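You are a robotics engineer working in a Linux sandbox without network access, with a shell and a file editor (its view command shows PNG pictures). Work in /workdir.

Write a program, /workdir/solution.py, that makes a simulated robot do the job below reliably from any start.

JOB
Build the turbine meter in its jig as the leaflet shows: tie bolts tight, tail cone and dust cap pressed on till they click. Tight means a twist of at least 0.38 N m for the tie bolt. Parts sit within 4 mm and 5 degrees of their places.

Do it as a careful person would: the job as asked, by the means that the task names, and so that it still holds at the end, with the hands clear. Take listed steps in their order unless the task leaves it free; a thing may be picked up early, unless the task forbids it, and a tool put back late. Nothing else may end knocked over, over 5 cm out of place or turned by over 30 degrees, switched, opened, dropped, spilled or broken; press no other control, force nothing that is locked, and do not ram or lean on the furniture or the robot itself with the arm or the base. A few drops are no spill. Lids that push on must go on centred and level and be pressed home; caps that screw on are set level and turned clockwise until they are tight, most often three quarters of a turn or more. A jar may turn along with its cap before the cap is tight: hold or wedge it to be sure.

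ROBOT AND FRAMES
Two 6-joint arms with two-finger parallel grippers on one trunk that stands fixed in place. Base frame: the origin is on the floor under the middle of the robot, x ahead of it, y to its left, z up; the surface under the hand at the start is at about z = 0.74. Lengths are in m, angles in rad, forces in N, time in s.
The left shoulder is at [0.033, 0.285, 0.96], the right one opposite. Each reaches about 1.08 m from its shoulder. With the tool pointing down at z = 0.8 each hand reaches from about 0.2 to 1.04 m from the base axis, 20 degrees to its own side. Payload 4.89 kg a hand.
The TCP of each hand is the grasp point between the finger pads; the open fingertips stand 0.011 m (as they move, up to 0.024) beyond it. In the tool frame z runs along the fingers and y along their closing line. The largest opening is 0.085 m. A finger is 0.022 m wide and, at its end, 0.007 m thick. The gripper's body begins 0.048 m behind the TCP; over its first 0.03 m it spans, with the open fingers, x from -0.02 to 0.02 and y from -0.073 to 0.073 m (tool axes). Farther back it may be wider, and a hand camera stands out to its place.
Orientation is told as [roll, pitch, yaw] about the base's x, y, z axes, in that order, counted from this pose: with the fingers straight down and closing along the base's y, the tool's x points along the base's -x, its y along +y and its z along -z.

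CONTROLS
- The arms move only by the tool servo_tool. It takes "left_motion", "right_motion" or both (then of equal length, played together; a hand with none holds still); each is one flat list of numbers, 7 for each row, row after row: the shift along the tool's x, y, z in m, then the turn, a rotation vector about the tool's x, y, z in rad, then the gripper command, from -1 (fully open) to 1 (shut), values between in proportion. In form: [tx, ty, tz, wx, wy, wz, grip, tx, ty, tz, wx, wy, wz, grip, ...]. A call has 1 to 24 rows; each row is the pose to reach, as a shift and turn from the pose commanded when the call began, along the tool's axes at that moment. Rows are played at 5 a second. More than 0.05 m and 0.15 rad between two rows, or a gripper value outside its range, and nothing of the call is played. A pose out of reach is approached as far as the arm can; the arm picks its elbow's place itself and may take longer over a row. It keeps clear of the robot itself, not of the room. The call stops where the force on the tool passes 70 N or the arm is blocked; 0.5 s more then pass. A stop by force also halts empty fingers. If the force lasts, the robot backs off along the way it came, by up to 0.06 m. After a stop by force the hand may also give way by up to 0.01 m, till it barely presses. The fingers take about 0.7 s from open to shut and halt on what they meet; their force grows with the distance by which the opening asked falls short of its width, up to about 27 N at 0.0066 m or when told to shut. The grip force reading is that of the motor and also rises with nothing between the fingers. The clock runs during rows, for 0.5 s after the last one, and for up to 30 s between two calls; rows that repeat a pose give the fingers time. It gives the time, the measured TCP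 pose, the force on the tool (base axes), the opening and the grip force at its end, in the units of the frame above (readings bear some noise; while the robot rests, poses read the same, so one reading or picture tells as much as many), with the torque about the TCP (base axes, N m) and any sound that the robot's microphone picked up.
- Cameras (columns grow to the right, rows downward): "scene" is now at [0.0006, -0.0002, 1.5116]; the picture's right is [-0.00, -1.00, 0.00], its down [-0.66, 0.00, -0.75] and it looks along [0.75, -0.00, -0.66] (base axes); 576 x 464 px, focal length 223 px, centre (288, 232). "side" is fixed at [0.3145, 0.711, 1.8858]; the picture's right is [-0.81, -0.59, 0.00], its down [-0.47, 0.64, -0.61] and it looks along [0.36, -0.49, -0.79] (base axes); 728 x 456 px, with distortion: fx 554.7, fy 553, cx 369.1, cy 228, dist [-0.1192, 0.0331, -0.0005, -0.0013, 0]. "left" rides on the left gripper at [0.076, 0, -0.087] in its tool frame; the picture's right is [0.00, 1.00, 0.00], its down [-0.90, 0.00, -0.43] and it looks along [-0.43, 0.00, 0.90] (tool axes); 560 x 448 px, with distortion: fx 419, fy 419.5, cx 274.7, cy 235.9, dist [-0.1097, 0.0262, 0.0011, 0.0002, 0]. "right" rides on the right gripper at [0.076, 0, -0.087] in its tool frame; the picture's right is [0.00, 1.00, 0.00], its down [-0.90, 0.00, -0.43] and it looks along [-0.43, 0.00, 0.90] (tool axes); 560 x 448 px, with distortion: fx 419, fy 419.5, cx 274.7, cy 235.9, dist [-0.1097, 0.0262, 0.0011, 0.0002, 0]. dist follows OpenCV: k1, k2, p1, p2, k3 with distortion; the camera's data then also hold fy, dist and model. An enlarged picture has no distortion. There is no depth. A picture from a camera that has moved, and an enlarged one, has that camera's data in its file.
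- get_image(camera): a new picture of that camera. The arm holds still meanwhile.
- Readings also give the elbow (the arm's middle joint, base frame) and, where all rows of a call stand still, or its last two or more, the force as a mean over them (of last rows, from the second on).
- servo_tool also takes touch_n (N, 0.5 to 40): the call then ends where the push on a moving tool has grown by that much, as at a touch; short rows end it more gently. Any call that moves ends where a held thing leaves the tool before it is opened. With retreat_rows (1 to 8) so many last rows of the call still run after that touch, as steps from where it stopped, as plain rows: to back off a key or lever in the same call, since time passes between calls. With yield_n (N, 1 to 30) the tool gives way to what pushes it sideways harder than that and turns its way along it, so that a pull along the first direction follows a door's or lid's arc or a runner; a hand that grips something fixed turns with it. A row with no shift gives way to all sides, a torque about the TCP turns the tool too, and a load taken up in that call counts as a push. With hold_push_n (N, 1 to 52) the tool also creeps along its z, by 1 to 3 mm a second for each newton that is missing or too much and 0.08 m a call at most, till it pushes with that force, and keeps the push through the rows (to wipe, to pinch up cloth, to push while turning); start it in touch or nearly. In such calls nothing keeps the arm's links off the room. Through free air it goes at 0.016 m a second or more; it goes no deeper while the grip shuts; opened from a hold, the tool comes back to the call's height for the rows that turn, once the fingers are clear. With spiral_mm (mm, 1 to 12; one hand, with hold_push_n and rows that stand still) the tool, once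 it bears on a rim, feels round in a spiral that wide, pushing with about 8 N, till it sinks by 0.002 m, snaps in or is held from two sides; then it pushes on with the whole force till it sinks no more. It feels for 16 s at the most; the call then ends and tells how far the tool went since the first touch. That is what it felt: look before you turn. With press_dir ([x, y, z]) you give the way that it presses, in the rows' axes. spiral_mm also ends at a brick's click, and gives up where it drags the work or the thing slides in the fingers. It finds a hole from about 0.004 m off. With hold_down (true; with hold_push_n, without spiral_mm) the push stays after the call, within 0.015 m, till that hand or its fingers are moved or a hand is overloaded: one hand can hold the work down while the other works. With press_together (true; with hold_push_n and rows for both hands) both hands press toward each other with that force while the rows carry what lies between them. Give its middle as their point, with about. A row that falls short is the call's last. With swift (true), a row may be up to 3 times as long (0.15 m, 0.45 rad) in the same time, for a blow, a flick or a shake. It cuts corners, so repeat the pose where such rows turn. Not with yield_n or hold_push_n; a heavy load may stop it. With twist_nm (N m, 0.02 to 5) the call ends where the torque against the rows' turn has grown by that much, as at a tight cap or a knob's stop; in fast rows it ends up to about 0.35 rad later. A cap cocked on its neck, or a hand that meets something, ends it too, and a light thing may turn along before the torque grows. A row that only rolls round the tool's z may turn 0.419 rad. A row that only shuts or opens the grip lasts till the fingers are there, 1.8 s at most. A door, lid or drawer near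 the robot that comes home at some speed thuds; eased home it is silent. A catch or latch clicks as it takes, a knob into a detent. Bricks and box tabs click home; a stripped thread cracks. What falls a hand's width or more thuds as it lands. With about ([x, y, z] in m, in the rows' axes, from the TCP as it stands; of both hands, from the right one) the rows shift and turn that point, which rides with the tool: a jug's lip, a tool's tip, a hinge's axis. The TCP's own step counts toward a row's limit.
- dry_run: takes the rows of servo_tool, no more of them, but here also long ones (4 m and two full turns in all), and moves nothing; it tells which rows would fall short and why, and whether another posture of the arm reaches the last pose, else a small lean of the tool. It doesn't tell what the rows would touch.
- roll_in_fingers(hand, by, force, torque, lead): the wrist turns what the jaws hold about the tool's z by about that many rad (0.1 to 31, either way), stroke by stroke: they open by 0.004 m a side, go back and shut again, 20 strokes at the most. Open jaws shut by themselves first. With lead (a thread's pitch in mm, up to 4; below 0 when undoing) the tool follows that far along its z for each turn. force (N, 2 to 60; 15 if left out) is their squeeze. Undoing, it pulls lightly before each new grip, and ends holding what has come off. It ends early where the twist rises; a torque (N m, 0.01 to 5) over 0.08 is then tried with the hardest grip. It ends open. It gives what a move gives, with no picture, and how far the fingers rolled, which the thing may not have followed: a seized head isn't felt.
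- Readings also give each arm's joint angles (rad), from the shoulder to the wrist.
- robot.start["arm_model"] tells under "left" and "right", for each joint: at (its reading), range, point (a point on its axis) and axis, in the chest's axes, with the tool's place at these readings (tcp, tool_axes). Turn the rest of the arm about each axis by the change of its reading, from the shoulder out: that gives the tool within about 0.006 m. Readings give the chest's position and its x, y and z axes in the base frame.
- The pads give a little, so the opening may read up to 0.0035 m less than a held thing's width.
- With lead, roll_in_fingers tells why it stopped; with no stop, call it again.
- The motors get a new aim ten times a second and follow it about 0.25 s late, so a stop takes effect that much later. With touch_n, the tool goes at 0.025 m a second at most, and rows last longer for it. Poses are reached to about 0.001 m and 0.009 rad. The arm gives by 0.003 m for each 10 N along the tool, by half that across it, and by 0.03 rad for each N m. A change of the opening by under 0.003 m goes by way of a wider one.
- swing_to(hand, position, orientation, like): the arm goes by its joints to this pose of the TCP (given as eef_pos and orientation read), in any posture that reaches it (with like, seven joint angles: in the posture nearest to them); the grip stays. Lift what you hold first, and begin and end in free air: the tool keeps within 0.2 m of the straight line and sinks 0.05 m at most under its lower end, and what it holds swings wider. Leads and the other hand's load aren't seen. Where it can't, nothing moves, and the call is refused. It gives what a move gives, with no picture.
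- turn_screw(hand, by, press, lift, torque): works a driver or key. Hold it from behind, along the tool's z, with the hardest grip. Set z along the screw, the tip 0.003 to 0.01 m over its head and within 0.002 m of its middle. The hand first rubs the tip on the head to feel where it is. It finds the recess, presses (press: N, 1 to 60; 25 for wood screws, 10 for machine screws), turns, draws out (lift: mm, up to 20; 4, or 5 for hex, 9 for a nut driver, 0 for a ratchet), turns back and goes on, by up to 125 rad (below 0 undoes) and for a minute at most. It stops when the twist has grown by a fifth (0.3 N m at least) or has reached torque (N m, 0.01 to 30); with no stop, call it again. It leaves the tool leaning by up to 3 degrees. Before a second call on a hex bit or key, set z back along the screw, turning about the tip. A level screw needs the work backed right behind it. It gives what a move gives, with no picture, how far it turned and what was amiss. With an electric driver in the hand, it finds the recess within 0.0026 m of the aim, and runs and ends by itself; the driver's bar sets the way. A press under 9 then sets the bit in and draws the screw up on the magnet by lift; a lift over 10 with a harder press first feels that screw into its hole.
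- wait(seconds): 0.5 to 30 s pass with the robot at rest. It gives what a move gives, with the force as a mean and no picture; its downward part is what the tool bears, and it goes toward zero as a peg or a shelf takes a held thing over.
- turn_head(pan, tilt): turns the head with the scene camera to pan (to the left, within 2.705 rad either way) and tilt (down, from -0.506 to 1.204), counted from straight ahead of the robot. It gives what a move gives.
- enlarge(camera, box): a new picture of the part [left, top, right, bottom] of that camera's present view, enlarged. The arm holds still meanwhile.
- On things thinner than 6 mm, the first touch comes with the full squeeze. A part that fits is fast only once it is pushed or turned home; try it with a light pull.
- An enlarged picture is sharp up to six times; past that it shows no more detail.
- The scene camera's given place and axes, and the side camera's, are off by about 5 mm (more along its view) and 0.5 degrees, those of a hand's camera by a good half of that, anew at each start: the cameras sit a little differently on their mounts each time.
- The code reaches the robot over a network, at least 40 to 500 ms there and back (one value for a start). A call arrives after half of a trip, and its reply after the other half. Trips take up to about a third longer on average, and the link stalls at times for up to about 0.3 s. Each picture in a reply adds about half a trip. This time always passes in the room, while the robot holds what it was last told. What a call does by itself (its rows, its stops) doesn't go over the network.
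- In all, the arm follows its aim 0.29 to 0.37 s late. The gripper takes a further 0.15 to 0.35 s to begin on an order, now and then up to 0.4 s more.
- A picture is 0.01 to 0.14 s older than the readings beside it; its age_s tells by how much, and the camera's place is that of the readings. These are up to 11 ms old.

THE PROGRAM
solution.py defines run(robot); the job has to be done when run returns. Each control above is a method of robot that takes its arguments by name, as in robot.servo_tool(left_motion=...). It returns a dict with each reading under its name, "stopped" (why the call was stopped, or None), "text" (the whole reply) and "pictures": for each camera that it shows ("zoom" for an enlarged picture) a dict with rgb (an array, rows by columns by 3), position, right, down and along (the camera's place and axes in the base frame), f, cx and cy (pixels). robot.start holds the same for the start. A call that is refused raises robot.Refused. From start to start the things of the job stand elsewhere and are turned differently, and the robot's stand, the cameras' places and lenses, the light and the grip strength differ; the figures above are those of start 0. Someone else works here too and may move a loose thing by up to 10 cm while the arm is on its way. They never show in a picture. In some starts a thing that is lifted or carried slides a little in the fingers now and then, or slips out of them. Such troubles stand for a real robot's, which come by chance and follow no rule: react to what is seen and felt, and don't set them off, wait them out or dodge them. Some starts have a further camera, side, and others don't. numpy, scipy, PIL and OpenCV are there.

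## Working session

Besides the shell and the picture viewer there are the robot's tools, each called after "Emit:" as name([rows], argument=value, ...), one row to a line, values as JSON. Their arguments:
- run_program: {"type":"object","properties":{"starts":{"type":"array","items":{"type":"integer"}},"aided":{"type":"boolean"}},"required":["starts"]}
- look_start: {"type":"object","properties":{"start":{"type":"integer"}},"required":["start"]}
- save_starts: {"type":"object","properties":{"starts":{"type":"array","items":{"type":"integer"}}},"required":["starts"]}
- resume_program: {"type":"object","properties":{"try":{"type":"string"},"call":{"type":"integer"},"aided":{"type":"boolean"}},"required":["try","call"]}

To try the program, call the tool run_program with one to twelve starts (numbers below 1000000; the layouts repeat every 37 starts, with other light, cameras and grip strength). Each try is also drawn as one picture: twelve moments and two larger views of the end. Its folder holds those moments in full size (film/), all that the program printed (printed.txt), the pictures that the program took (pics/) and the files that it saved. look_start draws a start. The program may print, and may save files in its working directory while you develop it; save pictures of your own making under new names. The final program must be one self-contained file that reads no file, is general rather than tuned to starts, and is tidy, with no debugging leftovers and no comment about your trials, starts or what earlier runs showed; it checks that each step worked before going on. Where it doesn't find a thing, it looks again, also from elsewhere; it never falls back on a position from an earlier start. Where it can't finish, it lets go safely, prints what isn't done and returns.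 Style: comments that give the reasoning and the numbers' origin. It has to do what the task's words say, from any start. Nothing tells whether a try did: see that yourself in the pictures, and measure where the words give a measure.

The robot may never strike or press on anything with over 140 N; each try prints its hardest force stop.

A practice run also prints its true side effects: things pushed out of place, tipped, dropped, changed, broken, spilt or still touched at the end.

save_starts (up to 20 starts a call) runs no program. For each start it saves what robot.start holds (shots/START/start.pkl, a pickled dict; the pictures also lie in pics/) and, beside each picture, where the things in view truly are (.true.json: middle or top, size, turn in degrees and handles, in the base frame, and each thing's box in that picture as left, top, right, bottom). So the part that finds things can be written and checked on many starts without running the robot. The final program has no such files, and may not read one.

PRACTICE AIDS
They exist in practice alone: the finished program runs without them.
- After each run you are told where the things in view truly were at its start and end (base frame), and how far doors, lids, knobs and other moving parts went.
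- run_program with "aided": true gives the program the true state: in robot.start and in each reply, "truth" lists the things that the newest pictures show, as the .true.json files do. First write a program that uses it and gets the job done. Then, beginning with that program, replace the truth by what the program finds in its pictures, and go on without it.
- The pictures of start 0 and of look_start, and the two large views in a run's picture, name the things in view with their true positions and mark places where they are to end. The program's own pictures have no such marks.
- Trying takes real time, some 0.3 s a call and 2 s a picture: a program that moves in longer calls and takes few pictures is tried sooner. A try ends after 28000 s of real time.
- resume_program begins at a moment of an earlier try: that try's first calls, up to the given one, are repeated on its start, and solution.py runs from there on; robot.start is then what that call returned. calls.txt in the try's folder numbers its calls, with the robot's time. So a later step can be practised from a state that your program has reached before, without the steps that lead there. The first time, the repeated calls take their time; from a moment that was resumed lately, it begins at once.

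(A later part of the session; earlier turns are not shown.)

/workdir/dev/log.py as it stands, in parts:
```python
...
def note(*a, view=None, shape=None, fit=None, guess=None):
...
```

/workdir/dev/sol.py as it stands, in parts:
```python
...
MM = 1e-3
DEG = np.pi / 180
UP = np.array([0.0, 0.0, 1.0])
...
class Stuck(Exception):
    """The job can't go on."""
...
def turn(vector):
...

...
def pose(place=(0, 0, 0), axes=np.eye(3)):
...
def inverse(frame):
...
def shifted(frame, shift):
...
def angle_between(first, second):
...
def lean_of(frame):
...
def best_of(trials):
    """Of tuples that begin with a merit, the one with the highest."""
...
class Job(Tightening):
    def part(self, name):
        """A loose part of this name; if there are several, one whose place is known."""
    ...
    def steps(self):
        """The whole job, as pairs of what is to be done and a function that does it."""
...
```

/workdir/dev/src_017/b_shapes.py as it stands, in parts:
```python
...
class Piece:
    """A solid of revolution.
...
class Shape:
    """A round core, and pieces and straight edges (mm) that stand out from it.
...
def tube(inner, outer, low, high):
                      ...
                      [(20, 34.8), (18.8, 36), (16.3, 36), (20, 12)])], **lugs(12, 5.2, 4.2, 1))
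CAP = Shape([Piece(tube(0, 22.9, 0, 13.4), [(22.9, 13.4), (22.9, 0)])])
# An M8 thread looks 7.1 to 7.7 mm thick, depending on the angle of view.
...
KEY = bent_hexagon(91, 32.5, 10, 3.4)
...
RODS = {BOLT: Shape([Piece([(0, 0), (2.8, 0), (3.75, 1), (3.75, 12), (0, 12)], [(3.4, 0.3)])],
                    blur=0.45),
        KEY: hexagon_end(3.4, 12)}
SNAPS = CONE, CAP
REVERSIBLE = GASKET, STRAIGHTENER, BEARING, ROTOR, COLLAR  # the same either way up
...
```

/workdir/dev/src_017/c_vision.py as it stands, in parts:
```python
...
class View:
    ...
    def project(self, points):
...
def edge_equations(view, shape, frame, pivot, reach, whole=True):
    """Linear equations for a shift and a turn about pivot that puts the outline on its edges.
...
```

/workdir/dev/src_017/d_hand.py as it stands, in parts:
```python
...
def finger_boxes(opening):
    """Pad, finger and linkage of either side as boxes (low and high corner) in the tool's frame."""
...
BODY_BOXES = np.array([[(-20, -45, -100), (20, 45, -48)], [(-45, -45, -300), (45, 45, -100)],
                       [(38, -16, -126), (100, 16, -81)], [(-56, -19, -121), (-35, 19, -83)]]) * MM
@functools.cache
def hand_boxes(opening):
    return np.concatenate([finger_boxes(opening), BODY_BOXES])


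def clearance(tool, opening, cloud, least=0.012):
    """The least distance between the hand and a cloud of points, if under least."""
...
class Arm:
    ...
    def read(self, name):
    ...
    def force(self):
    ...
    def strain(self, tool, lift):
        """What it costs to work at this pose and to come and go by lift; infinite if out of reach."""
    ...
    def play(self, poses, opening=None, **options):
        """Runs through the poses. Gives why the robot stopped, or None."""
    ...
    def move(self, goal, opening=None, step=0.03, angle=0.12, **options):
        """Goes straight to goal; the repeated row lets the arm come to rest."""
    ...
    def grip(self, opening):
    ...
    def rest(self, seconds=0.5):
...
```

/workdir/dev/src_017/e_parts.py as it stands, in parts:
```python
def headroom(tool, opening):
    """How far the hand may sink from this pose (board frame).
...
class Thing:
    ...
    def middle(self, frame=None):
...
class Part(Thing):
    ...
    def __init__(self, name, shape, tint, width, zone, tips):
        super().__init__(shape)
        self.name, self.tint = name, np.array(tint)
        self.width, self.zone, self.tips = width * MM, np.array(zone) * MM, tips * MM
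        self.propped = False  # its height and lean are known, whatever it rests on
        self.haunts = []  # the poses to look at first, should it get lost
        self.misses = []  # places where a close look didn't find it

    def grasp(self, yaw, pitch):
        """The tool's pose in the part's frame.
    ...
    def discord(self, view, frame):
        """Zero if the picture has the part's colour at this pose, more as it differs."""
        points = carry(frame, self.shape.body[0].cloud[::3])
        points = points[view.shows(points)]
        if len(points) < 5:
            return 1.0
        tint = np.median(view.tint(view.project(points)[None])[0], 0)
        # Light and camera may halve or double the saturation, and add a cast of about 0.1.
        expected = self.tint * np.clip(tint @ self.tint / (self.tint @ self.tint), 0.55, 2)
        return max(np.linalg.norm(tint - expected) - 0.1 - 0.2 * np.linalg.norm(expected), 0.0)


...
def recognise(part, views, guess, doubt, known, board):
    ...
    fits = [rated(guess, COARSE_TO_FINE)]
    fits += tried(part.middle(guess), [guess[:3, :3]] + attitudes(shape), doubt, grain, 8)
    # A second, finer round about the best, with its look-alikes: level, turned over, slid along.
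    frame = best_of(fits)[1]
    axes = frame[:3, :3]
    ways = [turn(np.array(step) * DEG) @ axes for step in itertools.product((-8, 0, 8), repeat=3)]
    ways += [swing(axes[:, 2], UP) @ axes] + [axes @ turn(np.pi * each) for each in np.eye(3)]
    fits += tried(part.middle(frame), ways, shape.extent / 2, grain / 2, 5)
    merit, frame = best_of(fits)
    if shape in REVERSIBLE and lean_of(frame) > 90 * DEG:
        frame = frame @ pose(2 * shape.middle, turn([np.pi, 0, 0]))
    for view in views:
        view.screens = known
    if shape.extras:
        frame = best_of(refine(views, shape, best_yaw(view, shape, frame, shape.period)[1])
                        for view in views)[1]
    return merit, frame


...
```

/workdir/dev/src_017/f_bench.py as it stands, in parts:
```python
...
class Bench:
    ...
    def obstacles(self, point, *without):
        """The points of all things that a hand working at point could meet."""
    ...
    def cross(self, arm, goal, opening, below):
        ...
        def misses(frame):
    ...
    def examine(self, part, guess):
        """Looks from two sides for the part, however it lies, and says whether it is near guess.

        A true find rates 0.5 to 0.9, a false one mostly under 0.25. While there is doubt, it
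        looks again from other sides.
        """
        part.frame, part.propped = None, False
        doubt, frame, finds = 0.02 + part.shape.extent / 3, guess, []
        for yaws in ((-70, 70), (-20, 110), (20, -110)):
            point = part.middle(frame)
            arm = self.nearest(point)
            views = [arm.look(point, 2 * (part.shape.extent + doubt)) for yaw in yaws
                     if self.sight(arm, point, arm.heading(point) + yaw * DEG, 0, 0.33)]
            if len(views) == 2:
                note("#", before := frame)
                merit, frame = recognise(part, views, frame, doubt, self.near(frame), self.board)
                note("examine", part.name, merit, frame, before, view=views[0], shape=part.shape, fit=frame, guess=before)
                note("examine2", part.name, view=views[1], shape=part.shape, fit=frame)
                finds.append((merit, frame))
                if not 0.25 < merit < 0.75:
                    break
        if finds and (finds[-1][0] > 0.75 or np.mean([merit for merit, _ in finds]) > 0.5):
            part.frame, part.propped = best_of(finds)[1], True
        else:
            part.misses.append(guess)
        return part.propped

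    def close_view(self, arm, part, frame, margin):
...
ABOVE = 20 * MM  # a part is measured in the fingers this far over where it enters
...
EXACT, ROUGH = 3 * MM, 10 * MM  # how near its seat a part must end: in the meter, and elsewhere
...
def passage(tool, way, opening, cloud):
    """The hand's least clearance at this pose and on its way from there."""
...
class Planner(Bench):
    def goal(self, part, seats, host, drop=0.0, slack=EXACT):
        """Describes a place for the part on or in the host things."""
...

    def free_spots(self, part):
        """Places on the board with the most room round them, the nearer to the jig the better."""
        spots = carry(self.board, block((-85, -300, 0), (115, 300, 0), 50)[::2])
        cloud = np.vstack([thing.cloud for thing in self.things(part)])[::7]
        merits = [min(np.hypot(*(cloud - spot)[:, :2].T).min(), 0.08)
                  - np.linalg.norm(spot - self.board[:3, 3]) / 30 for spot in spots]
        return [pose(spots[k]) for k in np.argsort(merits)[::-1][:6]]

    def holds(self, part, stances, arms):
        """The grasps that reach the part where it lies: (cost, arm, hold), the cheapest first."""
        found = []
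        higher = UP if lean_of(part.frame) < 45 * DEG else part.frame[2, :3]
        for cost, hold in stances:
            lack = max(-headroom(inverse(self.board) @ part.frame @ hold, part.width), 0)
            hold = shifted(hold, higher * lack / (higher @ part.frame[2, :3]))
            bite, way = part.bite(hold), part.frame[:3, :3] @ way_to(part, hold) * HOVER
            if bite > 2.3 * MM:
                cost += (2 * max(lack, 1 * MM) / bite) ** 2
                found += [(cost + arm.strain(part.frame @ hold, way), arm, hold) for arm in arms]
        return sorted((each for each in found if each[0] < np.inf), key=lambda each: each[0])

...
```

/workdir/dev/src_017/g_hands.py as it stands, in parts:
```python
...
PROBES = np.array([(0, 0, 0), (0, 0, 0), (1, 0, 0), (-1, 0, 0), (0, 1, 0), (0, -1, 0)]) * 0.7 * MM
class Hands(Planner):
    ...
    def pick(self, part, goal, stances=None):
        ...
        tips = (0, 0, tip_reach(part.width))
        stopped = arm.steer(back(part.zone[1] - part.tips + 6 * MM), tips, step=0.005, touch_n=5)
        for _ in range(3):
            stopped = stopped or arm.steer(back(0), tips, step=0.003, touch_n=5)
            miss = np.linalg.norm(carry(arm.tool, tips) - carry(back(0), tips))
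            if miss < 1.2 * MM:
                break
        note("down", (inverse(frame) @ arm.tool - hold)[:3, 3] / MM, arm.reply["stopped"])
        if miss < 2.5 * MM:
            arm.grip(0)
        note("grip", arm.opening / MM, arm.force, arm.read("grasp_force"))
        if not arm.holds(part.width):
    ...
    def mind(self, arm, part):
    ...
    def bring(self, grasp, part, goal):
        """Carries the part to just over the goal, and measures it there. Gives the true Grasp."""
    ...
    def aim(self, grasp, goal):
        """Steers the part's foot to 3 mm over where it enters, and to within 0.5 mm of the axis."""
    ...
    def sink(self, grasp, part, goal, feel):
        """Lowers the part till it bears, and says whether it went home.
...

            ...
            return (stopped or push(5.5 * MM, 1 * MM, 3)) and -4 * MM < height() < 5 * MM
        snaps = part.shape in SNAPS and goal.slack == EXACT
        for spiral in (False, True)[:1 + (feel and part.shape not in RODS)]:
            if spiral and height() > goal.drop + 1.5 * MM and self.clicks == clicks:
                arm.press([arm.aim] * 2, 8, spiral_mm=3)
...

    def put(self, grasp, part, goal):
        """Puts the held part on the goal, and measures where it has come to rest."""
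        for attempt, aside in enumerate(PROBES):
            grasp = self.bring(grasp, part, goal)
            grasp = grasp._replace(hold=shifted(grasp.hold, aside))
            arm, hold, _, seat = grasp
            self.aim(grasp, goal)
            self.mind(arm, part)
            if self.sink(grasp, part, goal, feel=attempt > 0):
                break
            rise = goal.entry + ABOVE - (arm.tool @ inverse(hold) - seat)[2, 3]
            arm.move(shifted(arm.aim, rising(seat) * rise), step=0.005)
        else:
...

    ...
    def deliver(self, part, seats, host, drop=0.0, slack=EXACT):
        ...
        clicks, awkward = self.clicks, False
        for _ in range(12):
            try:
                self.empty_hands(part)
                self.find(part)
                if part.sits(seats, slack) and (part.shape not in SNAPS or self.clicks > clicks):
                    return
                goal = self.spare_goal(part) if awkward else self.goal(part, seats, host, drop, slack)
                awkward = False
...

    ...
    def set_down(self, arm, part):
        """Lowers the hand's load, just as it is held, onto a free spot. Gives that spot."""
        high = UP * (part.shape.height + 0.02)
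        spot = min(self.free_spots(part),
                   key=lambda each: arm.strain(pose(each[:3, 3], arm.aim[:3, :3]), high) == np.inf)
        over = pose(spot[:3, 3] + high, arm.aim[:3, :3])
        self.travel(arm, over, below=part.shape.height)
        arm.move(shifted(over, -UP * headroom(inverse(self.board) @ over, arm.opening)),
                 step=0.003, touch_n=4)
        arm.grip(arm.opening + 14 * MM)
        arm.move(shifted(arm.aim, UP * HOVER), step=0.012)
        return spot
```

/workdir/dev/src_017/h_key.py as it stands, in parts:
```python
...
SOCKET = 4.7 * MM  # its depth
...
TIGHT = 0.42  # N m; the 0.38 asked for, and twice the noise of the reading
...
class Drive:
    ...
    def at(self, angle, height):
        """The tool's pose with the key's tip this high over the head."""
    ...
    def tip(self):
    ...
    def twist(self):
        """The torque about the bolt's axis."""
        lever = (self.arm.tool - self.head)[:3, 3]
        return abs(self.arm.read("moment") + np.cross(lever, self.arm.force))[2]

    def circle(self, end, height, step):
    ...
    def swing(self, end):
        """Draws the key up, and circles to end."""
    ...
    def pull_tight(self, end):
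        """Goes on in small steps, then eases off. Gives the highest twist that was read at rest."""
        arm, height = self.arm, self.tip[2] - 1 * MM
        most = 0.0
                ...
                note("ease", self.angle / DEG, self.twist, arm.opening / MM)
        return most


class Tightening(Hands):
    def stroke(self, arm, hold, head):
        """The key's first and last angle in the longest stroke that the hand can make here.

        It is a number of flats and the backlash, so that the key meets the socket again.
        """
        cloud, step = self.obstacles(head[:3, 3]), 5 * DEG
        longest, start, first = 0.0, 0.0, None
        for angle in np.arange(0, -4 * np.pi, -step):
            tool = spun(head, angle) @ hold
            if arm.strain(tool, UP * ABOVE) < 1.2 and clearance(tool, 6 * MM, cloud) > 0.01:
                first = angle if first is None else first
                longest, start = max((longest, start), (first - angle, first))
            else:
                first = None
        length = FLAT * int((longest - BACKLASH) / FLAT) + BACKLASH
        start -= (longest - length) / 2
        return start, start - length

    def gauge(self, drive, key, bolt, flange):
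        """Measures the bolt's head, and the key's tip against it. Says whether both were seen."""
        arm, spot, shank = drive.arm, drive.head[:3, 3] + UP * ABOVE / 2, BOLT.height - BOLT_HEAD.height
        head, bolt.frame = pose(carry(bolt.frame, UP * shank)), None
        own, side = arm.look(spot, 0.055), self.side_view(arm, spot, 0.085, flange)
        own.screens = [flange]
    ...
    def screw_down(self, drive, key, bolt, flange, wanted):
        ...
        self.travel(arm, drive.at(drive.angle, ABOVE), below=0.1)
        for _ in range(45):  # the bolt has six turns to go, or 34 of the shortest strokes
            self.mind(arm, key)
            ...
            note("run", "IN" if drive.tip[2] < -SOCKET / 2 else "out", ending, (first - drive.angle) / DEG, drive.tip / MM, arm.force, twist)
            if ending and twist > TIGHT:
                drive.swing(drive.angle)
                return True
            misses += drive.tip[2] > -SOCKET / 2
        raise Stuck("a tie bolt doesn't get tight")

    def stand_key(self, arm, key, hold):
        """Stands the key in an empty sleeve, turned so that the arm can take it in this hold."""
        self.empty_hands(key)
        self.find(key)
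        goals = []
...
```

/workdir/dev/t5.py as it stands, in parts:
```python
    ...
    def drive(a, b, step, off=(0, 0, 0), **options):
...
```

```bash
cd /workdir && sed -n 140,252p src/c_vision.py; sed -n 1,60p src/b_shapes.py; sed -n '/^FIELD_LOW/,+2p' src/*.py; cat dev/reg.py | head -40
```

```text
        every = 1 + len(pixels) // 250
        cells = np.round((pixels[::every] + 0.5) / shrink - 0.5).astype(int)
        kinds = np.arctan2(normals[::every, 1], normals[::every, 0]) / np.pi * self.DIRECTIONS
        reach = int(doubt * self.scale(middle) / shrink)
        steps = np.arange(-reach, reach + 1) * shrink
        spots = self.project(middle) + np.stack(np.meshgrid(steps, steps), -1)
        shifts = self.on_plane(spots, middle, normal) - middle
        # A straight edge matches anywhere along itself, so a slight slope favours the middle.
        # It steepens beyond doubt, which a glancing view of the plane soon reaches.
        far = (shifts ** 2).sum(-1) / doubt ** 2
        total = (-len(cells) * (0.01 * far + np.maximum(far - 2, 0))).astype(np.float32)
        for (u, v), kind in zip(cells, np.round(kinds).astype(int) % self.DIRECTIONS):
            left, top = max(u - reach, 0), max(v - reach, 0)
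            patch = maps[kind][top:max(v + reach + 1, 0), left:max(u + reach + 1, 0)]
            left, top = left - u + reach, top - v + reach
            total[top:top + patch.shape[0], left:left + patch.shape[1]] += patch
        _, match, _, (column, row) = cv2.minMaxLoc(total)
        return match / len(cells), shifted(frame, shifts[row, column])


def given_camera(picture):
    axes = np.column_stack([picture[name] for name in ("right", "down", "along")])
    return pose(picture["position"], Rotation.from_matrix(axes).as_matrix())


def edge_equations(view, shape, frame, pivot, reach, whole=True):
    """Linear equations for a shift and a turn about pivot that puts the outline on its edges.

    Gives the rows, their right sides in pixels, and for each outline point whether an
    edge lies within reach of it.
    """
    points, pixels, normals = view.outline(shape, frame, whole)
    if len(points) == 0:
        return np.zeros((0, 6)), np.zeros(0), np.zeros(0, bool)
    near = reach * view.scale(points.mean(0))
    reach = max(near, 1.5)
    offsets, found = view.nearest_edges(pixels, normals, reach)
    depth = (points - view.eye) @ view.camera[:3, 2]
    away = -((pixels - view.centre) * normals).sum(1) / view.f
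    pull = np.c_[normals, away] @ view.camera[:3, :3].T * (view.f / depth)[:, None]
    weights = found / np.sqrt(1 + (offsets / (0.3 * reach)) ** 2)
    rows = np.c_[pull, np.cross(points - pivot, pull)] * weights[:, None]
    return rows, offsets * weights, found & (abs(offsets) < max(near, 0.8))


def nudged(frame, step, pivot):
    """The frame after a shift and a turn about pivot."""
    rotation = turn(step[3:])
    return pose(pivot + step[:3] + rotation @ (frame[:3, 3] - pivot), rotation @ frame[:3, :3])


FREE = (20 * MM, 20 * MM, 20 * MM, 0.5, 0.5, 0.5)
STANDING = (20 * MM, 20 * MM, 0.01 * MM, 1e-4, 1e-4, 0.5)
COARSE_TO_FINE = np.array([1.2, 0.9, 0.7, 0.5, 0.4, 0.3, 0.3, 0.25]) * MM


def refine(views, shape, frame, slack=FREE, axes=np.eye(3), whole=True, reaches=COARSE_TO_FINE):
    """Fits the pose to the edges. Gives the share of the outline that is matched, and the pose.

    slack: how far the pose may be from the first guess, along and about the given axes.
    """
    # Neighbouring edge points err together, so each counts as good to about 2 pixels.
    spring = 2 * np.kron(np.eye(2), axes.T) / np.array(slack)[:, None]
    moved = np.zeros(6)
    for reach in np.maximum(reaches, shape.blur):
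        pivot = carry(frame, shape.middle)
        rows, sides, matched = zip(*[edge_equations(view, shape, frame, pivot, reach, whole)
                                     for view in views])
        step = np.linalg.lstsq(np.vstack([*rows, spring]),
                               np.concatenate([*sides, -spring @ moved]), rcond=None)[0]
        frame, moved = nudged(frame, step, pivot), moved + step
    return min(each.mean() if len(each) >= 20 else 0.0 for each in matched), frame


def best_yaw(view, shape, frame, span, doubt=1.5 * MM, normal=UP):
    """Turns the shape about its axis, within span, to where its extras match best."""
    return best_of(view.slide(shape, spun(frame, angle), doubt, normal=normal)
                   for angle in np.arange(-span / 2, span / 2 + 1e-6, 3 * DEG))


def sighted(views, shape, frame, doubt, grain):
    """Slides the shape in two views, and puts it where their lines of sight cross."""
    matches, found = zip(*[view.slide(shape, frame, doubt, False, grain, view.camera[:3, 2])
                           for view in views])
    rays = [unit(carry(each, shape.middle) - view.eye) for each, view in zip(found, views)]
    across = [np.eye(3) - np.outer(ray, ray) for ray in rays]
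    point = np.linalg.solve(sum(across), sum(each @ view.eye for each, view in zip(across, views)))
    gap = np.linalg.norm(across[0] @ (point - views[0].eye))
    return np.mean(matches) - gap / 0.03, shifted(frame, point - carry(frame, shape.middle))


def rectify(view, shape, frame, doubt):
    """Shifts the view's camera till it shows the shape at this pose. Says whether it could."""
    axes = view.camera[:3, :3]
    seen = view.slide(shape, frame, doubt, grain=0.3 * MM, normal=axes[:, 2])[1]
    match, seen = refine([view], shape, seen, [doubt] * 2 + [1e-5] * 4, axes)
    note("rectify", "mark", match, axes.T @ (seen - frame)[:3, 3] / MM, view=view, shape=shape, fit=seen)
    if match > 0.3:
        view.camera = shifted(view.camera, (frame - seen)[:3, 3])
    return match > 0.3


def attitudes(shape):
    """Axes that sample the ways in which the shape may lie, 6 mm apart at its core's far ends."""
    step = min(6 * MM / np.hypot(shape.radius, shape.height / 2), 20 * DEG)
    if shape in RODS:
        leans = np.array([70, 80, 90, 100, 110] + [-80, -90, -100] * (shape is KEY)) * DEG
    else:
        leans = np.linspace(0, np.pi, 1 + 2 * round(np.pi / 2 / step))
        leans = leans[leans < (91 if shape in REVERSIBLE else 181) * DEG]
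    return [about_z(yaw) @ turn([lean, 0, 0]) for lean in leans
            for yaw in np.linspace(0, 2 * np.pi, 1 + int(2 * np.pi * abs(np.sin(lean)) / step), False)]


# --------------------------------------------------------------------------
# Shapes. All sizes were measured in calibrated pictures from several sides.
# --------------------------------------------------------------------------

class Piece:
    """A solid of revolution.

    outline: the corners (r, z) of its section, anticlockwise, in mm.
    rings: the circles (r, z) that show as edges in a picture.
    """
    CELL = 0.2  # mm; the grid in which the section is looked up

    def __init__(self, outline, rings, place=(0, 0, 0), axes=np.eye(3), clear=False):
        self.frame = pose(np.array(place) * MM, axes)
        self.clear = clear
        corners = np.array(outline, float)
        self.size = corners.max(0) * MM
        # The section is shrunk by a cell, so that an edge doesn't hide itself.
        cells = np.round(corners / self.CELL).astype(np.int32) + [0, 2]
        section = np.zeros(cells.max(0)[::-1] + 3, np.uint8)
        self.section = cv2.erode(cv2.fillPoly(section, [cells], 1), np.ones((3, 3)))
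        self.rings = self.dotted(rings)
        # Any other corner shows only where one of its two faces is turned away.
        faces = unit((np.roll(corners, -1, 0) - corners)[:, ::-1] * [1, -1])
        self.folds = self.dotted([(*corner, *faces[k - 1], *faces[k])
                                  for k, corner in enumerate(outline)
                                  if corner not in rings and corner[0] > corners[:, 0].min()], 7)
        # Outward faces give the contour: (r, z, the normal's r and z) every 1.5 mm.
        skin = []
        for start, end in zip(corners, np.roll(corners, -1, 0)):
            run = end - start
            count = int(np.linalg.norm(run) / 1.5) if run[1] > 0 else 0
            skin += [(*(start + run * (k + 0.5) / count) * MM, *unit([run[1], -run[0]]))
                     for k in range(count)]
        self.skin = np.array(skin).reshape(-1, 4)
        # The surface as points 3 mm apart, to keep the hands clear of it.
        a, r, z = np.array([(angle, *spot) for start, end in zip(corners, np.roll(corners, -1, 0))
                            for spot in np.linspace(start, end, 1 + int(np.hypot(*end - start) / 3), False)
                            for angle in np.linspace(0, 2 * np.pi, 1 + int(2 * spot[0]), False)]).T
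        self.cloud = carry(self.frame, np.c_[r * np.cos(a), r * np.sin(a), z] * MM)

    @staticmethod
    def dotted(circles, columns=3):
        """Rows (angle, r, z, ...) for a point every 2 mm or so round each circle."""
        return np.array([(angle, r * MM, z * MM, *rest) for r, z, *rest in circles
                         for angle in np.linspace(0, 2 * np.pi, max(36, int(3 * r)), False)]
                        ).reshape(-1, columns)

    def edges(self, eye):
        """Points on the rings and on the contour as seen from eye, and their tangents."""
        eye = carry(inverse(self.frame), eye)
        a, r, z, out, up, next_out, next_up = self.folds.T
        level, rise = eye[0] * np.cos(a) + eye[1] * np.sin(a) - r, eye[2] - z
        folded = (out * level + up * rise) * (next_out * level + next_up * rise) < 0
        a, r, z = np.vstack([self.rings, self.folds[folded, :3]]).T
        points = [np.c_[r * np.cos(a), r * np.sin(a), z]]
        tangents = [np.c_[-np.sin(a), np.cos(a), 0 * a]]
        r, z, out, up = self.skin.T
        # On the contour the normal is square to the line of sight.
FIELD_LOW, FIELD_HIGH = np.array([-0.19, -0.57]), np.array([0.225, 0.57])


"""Regression: rerun recognise on logged examine events."""
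from dv import *
import re
def cases(folder):
    L,vs=load(folder); ev=L['events']
    parts={p.name:p for p in scattered_parts()+laid_out_parts(np.eye(4))}
    for e in ev:
        if e['what']=='examine':
            g=re.findall(r'\(([-\d.]+) ([-\d.]+) ([-\d.]+) l([-\d.]+) y([-\d.]+)\)',e['line'])[1]; g=[float(x) for x in g]
            guess=e.get('guess')
            if guess is None:
                guess=pose(np.array(g[:3])/1000,about_z(g[4]*DEG))
                if g[3]>45: guess=pose(guess[:3,3]+[-0.04,0.01,-0.035])
            known=[]
            for s,f in e['screens']:
                sh=getattr(sol,s); P=[p for p in parts.values() if p.shape is sh]
                if P and apart(f,L['board'])>0.05:
                    t=Part(P[0].name,sh,P[0].tint,1,(0,1),1); t.frame=f
                else: t=Thing(sh,f)
                known.append(t)
            yield e,parts[e['name']],[vs[e['view']],vs[e['view']+1]],guess,known,L['board']
POS={(0,34),(0,38),(2,22),(2,32),(5,20),(5,36),(5,52),(6,30),(6,39),(6,49),(6,58),(7,62),(9,28),(9,40),(9,53),(11,46)}
NEG={(5,18),(5,30),(5,48),(6,18),(6,20),(6,37),(7,46),(7,50),(7,66),(7,68),(9,18),(5,66)}
if __name__=='__main__':
    want=POS if sys.argv[1]=='pos' else NEG if sys.argv[1]=='neg' else eval(sys.argv[1])
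    ims=[]
    for s in sorted({s for s,_ in want}):
        for e,part,views,guess,known,B in cases('/workdir/runs/016_start%d'%s):
            if (s,e['view']) in want:
                t0=time.time(); m,f=recognise(part,views,guess,0.02+part.shape.extent/3,known,B)
                print(s,e['view'],part.name,'%.2f'%m,show(f),'was',e['line'].split(part.name)[1][:5],'%.0fs'%(time.time()-t0),flush=True)
                ims.append(overlay(views[0],[(part.shape,f)]))
    mont(ims,min(6,len(ims)),'/workdir/pics/%s.png'%(sys.argv[2] if len(sys.argv)>2 else 'm'),0.55)
```

```bash
cd /workdir && cat dev/fake.py; cat dev/build.sh; cat src/e_board.py | sed -n 1,40p
```

```text
"""Offline: plan all steps from the true layout, to check the planner."""
from dv import *
import sol
sol.note=lambda *a,**k:None
class R: pass
def job_for(s):
    r=R(); r.start=pickle.load(open('/workdir/shots/%d/start.pkl'%s,'rb')); j=Job(r)
    j.board=pickle.load(open('/workdir/runs/008_start%d/log.pkl'%s,'rb'))['board']
    j.workers=[a for a in j.arms if np.hypot(*(j.board[:3,3]-a.shoulder)[:2])<0.97]
    for p,T in zip(j.loose,pickle.load(open('/workdir/dev/layout%d.pkl'%s,'rb'))): p.frame=T
    j.furnish()
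    return j
def tell(part,g):
    if g is None: return part.name[-5:]+' NONE'
    return '%s %s%.0f%s'%(part.name[-4:],g.arm.side[0],np.arcsin(-g.hold[2,0])/DEG,' narrow' if g.opening-part.width<0.01 else '')
if __name__=='__main__':
  for s in map(int,sys.argv[1:]):
    j=job_for(s); out=[]; t0=time.time()
    def deliver(part,seats,host,drop=0.0,slack=EXACT):
        goal=j.goal(part,seats,host,drop,slack); g=j.plan(part,goal)
        out.append(tell(part,g)); part.frame=g.seat if g else seats[0]
    j.deliver=deliver; j.empty_hands=lambda p:None
    def pick(part,goal,stances=None):
        g=j.plan(part,goal,stances); out.append('top '+tell(part,g)); return g
    def screw_down(drive,key,bolt,mark,wanted):
        a,b=j.stroke(drive.arm,drive.hold,pose(carry(bolt.frame,UP*BOLT.height))); out.append('%.0f'%((a-b)/DEG)); return True
    j.pick=pick; j.screw_down=screw_down; j.put=lambda *a:None
    for what,step in j.steps()[2:]: step()
    print(s,'%.0fs'%(time.time()-t0),'|'.join(out),flush=True)
#!/bin/bash
# build.sh [tail.py]: the clean program goes to dev/sol.py; solution.py gets it plus a development tail
cd /workdir; cat src/*.py > dev/sol.py; cat dev/sol.py $@ > solution.py

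# --------------------------------------------------------------------------
# The board. Its frame lies on its top face under the jig's axis, with x toward
# the leaflet. Its fittings keep their places on it.
# --------------------------------------------------------------------------

BOARD_TOP = 0.748  # first guess of the height; the calibration measures it
BOARD_THICKNESS = 8 * MM
BOARD_LOW, BOARD_HIGH = np.array([-0.13, -0.36]), np.array([0.17, 0.36])
PEGS = [(x, y, 0) for y in (0.118, 0.2) for x in (-0.08, 0.002)]
SLEEVES = [(0.05, y, 0) for y in (-0.235, -0.28, -0.325)]
RAILS = [(0.1233, y, 0) for y in (-0.2674, -0.3464)]
GASKET_LEVEL = 9.3 * MM  # on the shoulder of its peg
KEY_PLACE = pose((0.109, -0.2555, 0.013), turn([np.pi / 2, 0, 0]))  # lying across the rails
# Loose parts lie between the bench's front edge and the leaflet.
FIELD_LOW, FIELD_HIGH = np.array([-0.19, -0.57]), np.array([0.225, 0.57])


def block(low, high, step=3):
    """A box (mm) as a cloud of points."""
    sides = [np.linspace(a, b, 2 + int((b - a) / step)) for a, b in zip(low, high)]
    return np.stack(np.meshgrid(*sides), -1).reshape(-1, 3) * MM


# The leaflet is set up a little differently each time. It stays behind this leaning wall.
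LEAFLET = block((0, -290, 0), (0, 290, 280), 8) @ turn([0, 20 * DEG, 0]).T + (0.195, 0, -BOARD_THICKNESS)
# The board's outline and the lettering on it.
MARKINGS = block((*BOARD_LOW / MM, -8), (*BOARD_HIGH / MM, 0))
MARKINGS = np.vstack([MARKINGS[np.isclose(MARKINGS[:, :2], BOARD_LOW).any(1)
                               | np.isclose(MARKINGS[:, :2], BOARD_HIGH).any(1)],
                      block((152, 220, 0), (164, 330, 0))])


def off_board(points):
    """The level step from the board to each point (board frame); zero on the board."""
    points = np.asarray(points)[..., :2]
    return points - np.clip(points, BOARD_LOW, BOARD_HIGH)


def rests(shape, place):
```

```bash
cd /workdir && cat > /tmp/edit1.py <<'EOF'
import re
def sub(path, old, new, count=1):
    s = open(path).read()
    assert s.count(old) >= 1, (path, old)
    if count == 1: assert s.count(old) == 1, (path, old, s.count(old))
    open(path, "w").write(s.replace(old, new))

# ---- the key
K = "src/h_key.py"
sub(K, '''        """The torque about the bolt's axis."""
        lever = (self.arm.tool - self.head)[:3, 3]
        return abs(self.arm.read("moment") + np.cross(lever, self.arm.force))[2]
''', '''        """The torque with which the bolt resists being turned clockwise."""
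        lever = (self.arm.tool - self.head)[:3, 3]
        return (self.arm.read("moment") + np.cross(lever, self.arm.force))[2]
''')
sub(K, '''        """Goes on in small steps, then eases off. Gives the highest twist that was read at rest."""''',
 '''        """Goes on in small steps. Gives the highest twist that was read at rest."""''')
sub(K, '''        for _ in range(12):
            if self.twist > 0.08:
                self.angle += 4 * DEG
                arm.play([self.at(self.angle, height)] * 2)
                note("ease", self.angle / DEG, self.twist, arm.opening / MM)
        return most
''', '''        return most

    def free(self):
        """Frees the key in the socket.

        Flats that were twisted together stay wedged, and would lift the meter out of its jig.
        So the key goes back to the middle of its play, and is tried with a short pull. The
        meter weighs 11 N, and begins to tip at a pull of 4.5 N on a bolt.
        """
        arm, depth = self.arm, self.tip[2]
        for _ in range(15):
            if self.twist > 0.06:
                self.angle += 2 * DEG
                arm.play([self.at(self.angle, depth)] * 3)
                note("ease", self.angle / DEG, self.twist, arm.opening / MM, arm.force)
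        aside = arm.force * [1, 1, 0] * 0.4 * MM  # the tip gives this much for each newton
        step, rises = 4 * DEG, [0, 0, 1, 2]
        for _ in range(12):
            self.angle += step
            arm.play([shifted(self.at(self.angle, depth + rise * MM), aside) for rise in rises + [3] * 3])
            note("free", self.angle / DEG, self.twist, arm.force, self.tip / MM)
            if arm.force[2] > -3:
                return
            step, rises = 2 * DEG * np.sign(self.twist if abs(self.twist) > 0.15 else step), []
        arm.grip(20 * MM)
        raise Stuck("the key sticks in a bolt")
''')
sub(K, '''            if ending and twist > TIGHT:
                drive.swing(drive.angle)
                return True
            misses += drive.tip[2] > -SOCKET / 2
''', '''            misses += drive.tip[2] > -SOCKET / 2
            if drive.tip[2] < -1 * MM or twist:
                drive.free()
            if ending and twist > TIGHT:
                drive.swing(drive.angle)
                return True
''')
sub(K, "for _ in range(45):  # the bolt has six turns to go, or 34 of the shortest strokes",
       "for _ in range(60):  # the bolt has six turns to go, or 34 of the shortest strokes")

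# ---- the hand's knuckles
D = "src/d_hand.py"
sub(D, '''def hand_boxes(opening):
    return np.concatenate([finger_boxes(opening), BODY_BOXES])
''', '''def hand_boxes(opening):
    knuckles = 63 * MM + opening / 8  # they span 73 mm a side when open, and hardly fold in
    return np.concatenate([finger_boxes(opening), BODY_BOXES,
                           [[(-14 * MM, -knuckles, -0.1), (14 * MM, knuckles, -0.04)]]])
''')

# ---- parts
P = "src/e_parts.py"
sub(P, '''        tint = np.median(view.tint(view.project(points)[None])[0], 0)
''', '''        # In deep shade a weak colour reads as none at all, hence the limit.
        tint = np.clip(np.median(view.tint(view.project(points)[None])[0], 0), -1.1, 1.1)
''')
sub(P, '''        self.misses = []  # places where a close look didn't find it
''', '''        self.misses = []  # places where a close look didn't find it
        self.bumps = []  # the tool's poses where it met something on its way to the part
''')
sub(P, '''    merit, frame = best_of(fits)
    if shape in REVERSIBLE and lean_of(frame) > 90 * DEG:
        frame = frame @ pose(2 * shape.middle, turn([np.pi, 0, 0]))
    for view in views:
        view.screens = known
''', '''    merit, frame = best_of(fits)
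    for view in views:
        view.screens = known
    over = frame @ pose(2 * shape.middle, turn([np.pi, 0, 0]))
    if shape in REVERSIBLE and lean_of(frame) > 90 * DEG:
        frame = over
    if shape is CAP:  # turned over, it has the same outline, and its inner rim besides
        frame = max(frame, over, key=lambda each: evidence(views, shape, each))
''')
sub("src/c_vision.py", '''def best_yaw(''', '''def evidence(views, shape, frame):
    """How many more points of the outline the pictures bear out than not."""
    matched = [edge_equations(view, shape, frame, frame[:3, 3], 0.5 * MM)[2] for view in views]
    return (2 * np.concatenate(matched) - 1).sum()


def best_yaw(''')
sub("src/b_shapes.py", '''CAP = Shape([Piece(tube(0, 22.9, 0, 13.4), [(22.9, 13.4), (22.9, 0)])])''',
 '''CAP = Shape([Piece([(20.3, 0), (22.9, 0), (22.9, 13.4), (0, 13.4), (0, 11.4), (20.3, 11.4)],
                   [(22.9, 13.4), (22.9, 0), (20.3, 0)])])''')

# ---- bench
B = "src/f_bench.py"
sub(B, '''        A true find rates 0.5 to 0.9, a false one mostly under 0.25. While there is doubt, it
        looks again from other sides.
''', '''        A true find rates 0.5 to 0.9, a false one mostly under 0.25. While there is doubt, it
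        looks again from other sides, from which a false find doesn't come out at the same place.
''')
sub(B, '''                finds.append((merit, frame))
                if not 0.25 < merit < 0.75:
                    break
        if finds and (finds[-1][0] > 0.75 or np.mean([merit for merit, _ in finds]) > 0.5):
            part.frame, part.propped = best_of(finds)[1], True
        else:
            part.misses.append(guess)
        return part.propped
''', '''                alike = [(rating, each) for rating, each in finds if rating + merit > 1
                         and np.linalg.norm(part.middle(each) - part.middle(frame)) < 4 * MM]
                if merit > 0.75 or alike:
                    part.frame, part.propped = best_of(alike + [(merit, frame)])[1], True
                    return True
                finds.append((merit, frame))
                merit, frame = best_of(finds)
                if merit < 0.25:
                    break
        part.misses.append(guess)
        return False
''')
sub(B, '''                cost += (2 * max(lack, 1 * MM) / bite) ** 2
''', '''                cost += (2 * max(lack, 1 * MM) / bite) ** 2
                cost += 3 * sum(angle_between(part.frame @ hold, bump) < 0.6 for bump in part.bumps)
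''')
sub(B, "return [pose(spots[k]) for k in np.argsort(merits)[::-1][:6]]", "return [pose(spots[k]) for k in np.argsort(merits)[::-1][:count]]")
sub(B, "    def free_spots(self, part):", "    def free_spots(self, part, count=6):")

G = "src/g_hands.py"
sub(G, '''        if miss < 2.5 * MM:
            arm.grip(0)
''', '''        if miss > 2.5 * MM:
            part.bumps.append(arm.tool)
        else:
            # Fingers that don't stand right on the board would ride up over a key that lies there.
            if part.shape is KEY and headroom(inverse(self.board) @ arm.tool, part.width) < 2 * MM:
                arm.move(shifted(arm.aim, -UP * 5 * MM), step=0.7 * MM, touch_n=2)
            arm.grip(0)
''')
sub(G, '''        snaps = part.shape in SNAPS and goal.slack == EXACT
        for spiral in (False, True)[:1 + (feel and part.shape not in RODS)]:
''', '''        if part.shape in RODS:  # well inside its sleeve, it may drop the rest of the way
            return height() < max(goal.drop + 1.5 * MM, goal.entry / 3)
        snaps = part.shape in SNAPS and goal.slack == EXACT
        for spiral in (False, True)[:1 + feel]:
''')
sub(G, '''        for attempt, aside in enumerate(PROBES):
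            grasp = self.bring(grasp, part, goal)
            grasp = grasp._replace(hold=shifted(grasp.hold, aside))
            arm, hold, _, seat = grasp
            self.aim(grasp, goal)
            self.mind(arm, part)
            if self.sink(grasp, part, goal, feel=attempt > 0):
                break
            rise = goal.entry + ABOVE - (arm.tool @ inverse(hold) - seat)[2, 3]
''', '''        # A rod would turn in the fingers if it felt round for its way in, so it gets more tries.
        pecks = 3 if part.shape in RODS else 1
        for attempt, aside in enumerate(np.tile(PROBES, (pecks, 1))):
            if attempt % pecks == 0:
                grasp = self.bring(grasp, part, goal)
            probe = grasp._replace(hold=shifted(grasp.hold, aside))
            arm, hold, _, seat = probe
            self.aim(probe, goal)
            self.mind(arm, part)
            if self.sink(probe, part, goal, feel=attempt > 0):
                break
            height = goal.entry + (8 * MM if (attempt + 1) % pecks else ABOVE)
            rise = height - (arm.tool @ inverse(hold) - seat)[2, 3]
''')
sub(G, '''        high = UP * (part.shape.height + 0.02)
        spot = min(self.free_spots(part),
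                   key=lambda each: arm.strain(pose(each[:3, 3], arm.aim[:3, :3]), high) == np.inf)
''', '''        high = UP * (part.shape.height + 0.02)

        def room(spot):
            tool = pose(spot[:3, 3] + UP * 0.015, arm.aim[:3, :3])
            gap = passage(tool, UP * 0.15, arm.opening + 14 * MM, self.obstacles(spot[:3, 3], part))
            return gap > 3 * MM, arm.strain(tool, high) < np.inf, gap

        spot = max(self.free_spots(part, 30), key=room)
''')
EOF
python3 /tmp/edit1.py && dev/build.sh dev/log.py dev/common.py dev/t7.py && cd dev && export OMP_NUM_THREADS=1 OPENBLAS_NUM_THREADS=1 && (python3 fake.py 0 1 2 3 4 5 > /tmp/fa.txt & python3 fake.py 6 7 8 9 10 11 > /tmp/fb.txt; wait; cat /tmp/fa.txt /tmp/fb.txt)
```

```text
0 8s sket r-0|pool l-0|ener l8|sket l-0|rier l-16|ring r-8|otor r8|ring r-0|cone r-0|sket r-0|sing r-0|llar r-0|sket l-0|ange l8|bolt r8|bolt r-0|bolt r-0| key r60|top  key r30|126|186|186| cap r16| key r60
1 10s sket r-0|pool l-0|ener r8|sket l-0|rier l-16|ring r-0|otor l-0|ring r24|cone r-0|sket l-0|sing l8|llar r8|sket l-0|ange l8|bolt r16|bolt r16|bolt r8| key r60|top  key r30|126|126|186| cap r8| key r60
2 12s sket r-0|pool l16|ener r-0|sket r-0|rier l8|ring r-0|otor r16|ring r8|cone l8|sket r-0|sing r-0|llar r-0|sket r8|ange l16|bolt r8|bolt r-0|bolt r-0| key r60|top  key r30|126|186|186| cap r8| key r60
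3 6s sket r-0|pool r-0|ener r-0|sket r-0|rier r-16|ring r-0|otor r-0|ring r-0|cone r-0|sket r-0|sing r-0|llar r-8|sket r-0|ange r-0|bolt r-0|bolt r-0|bolt r-0| key r60|top  key r30|246|246|246| cap r-0| key r60
4 11s sket r-0|pool l-0|ener r24|sket l-0|rier l16|ring l16|otor r16|ring r-0|cone l-0|sket l-0|sing r8|llar l-0|sket l-0|ange l-0|bolt r16|bolt r16|bolt r8| key r60|top  key r30|126|126|186| cap r8| key r60
5 10s sket r-0|pool l-0|ener l24|sket l-0|rier l8|ring l-0|otor r-0|ring l-0|cone l24|sket l-0|sing r8|llar r-0|sket l-0|ange l-0|bolt r16|bolt r16|bolt r8| key r60|top  key r30|126|126|186| cap r8| key r60
6 6s sket r-0|pool l-0|ener l-0|sket l-0|rier l-8|ring l-0|otor r-0|ring r-0|cone r-0|sket r-0|sing l-0|llar r-0|sket l-0|ange l-0|bolt r8|bolt r-0|bolt r-0| key r60|top  key r30|126|186|186| cap r-0| key r60
7 12s sket r-0|pool l-0|ener r-0|sket l-0|rier l-16|ring r-0|otor r-0|ring r-16 narrow|cone r-0|sket r-0|sing r-0|llar r-0|sket l-0|ange l-0|bolt r8|bolt r-0|bolt r-0| key r60|top  key r30|126|186|186| cap r-24| key r60
8 12s sket r-0|pool l-0|ener r8|sket l-0|rier l-0|ring l8|otor r-0|ring l16|cone r16|sket l-0|sing l-0|llar r-8 narrow|sket l-0|ange l8|bolt r16|bolt r16|bolt r8| key r60|top  key r30|126|126|186| cap r8| key r60
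9 11s sket r-0|pool l-0|ener r-0|sket l-0|rier l-16|ring r-0|otor l24|ring r16| cone NONE|sket l-0|sing r8|llar r-8|sket l-0|ange l8|bolt r16|bolt r16|bolt r8| key r60|top  key r30|126|126|186| cap r8| key r60
10 8s sket r-0|pool l-0|ener l-0|sket l-0|rier r16|ring r-0|otor r-0|ring r8|cone r-0|sket r-0|sing r-0|llar r-0|sket l8|ange l16|bolt r-0|bolt r-0|bolt r-0| key r60|top  key r30|186|186|246| cap r-0| key r60
11 9s sket r-0|pool l8|ener r-0|sket r-0|rier l16|ring r8|otor r8|ring l8|cone r-0|sket r-0|sing r-0|llar r-0|sket r-0|ange l8|bolt r-0|bolt r-0|bolt r-0| key r60|top  key r30|186|246|246| cap r-0| key r60
```

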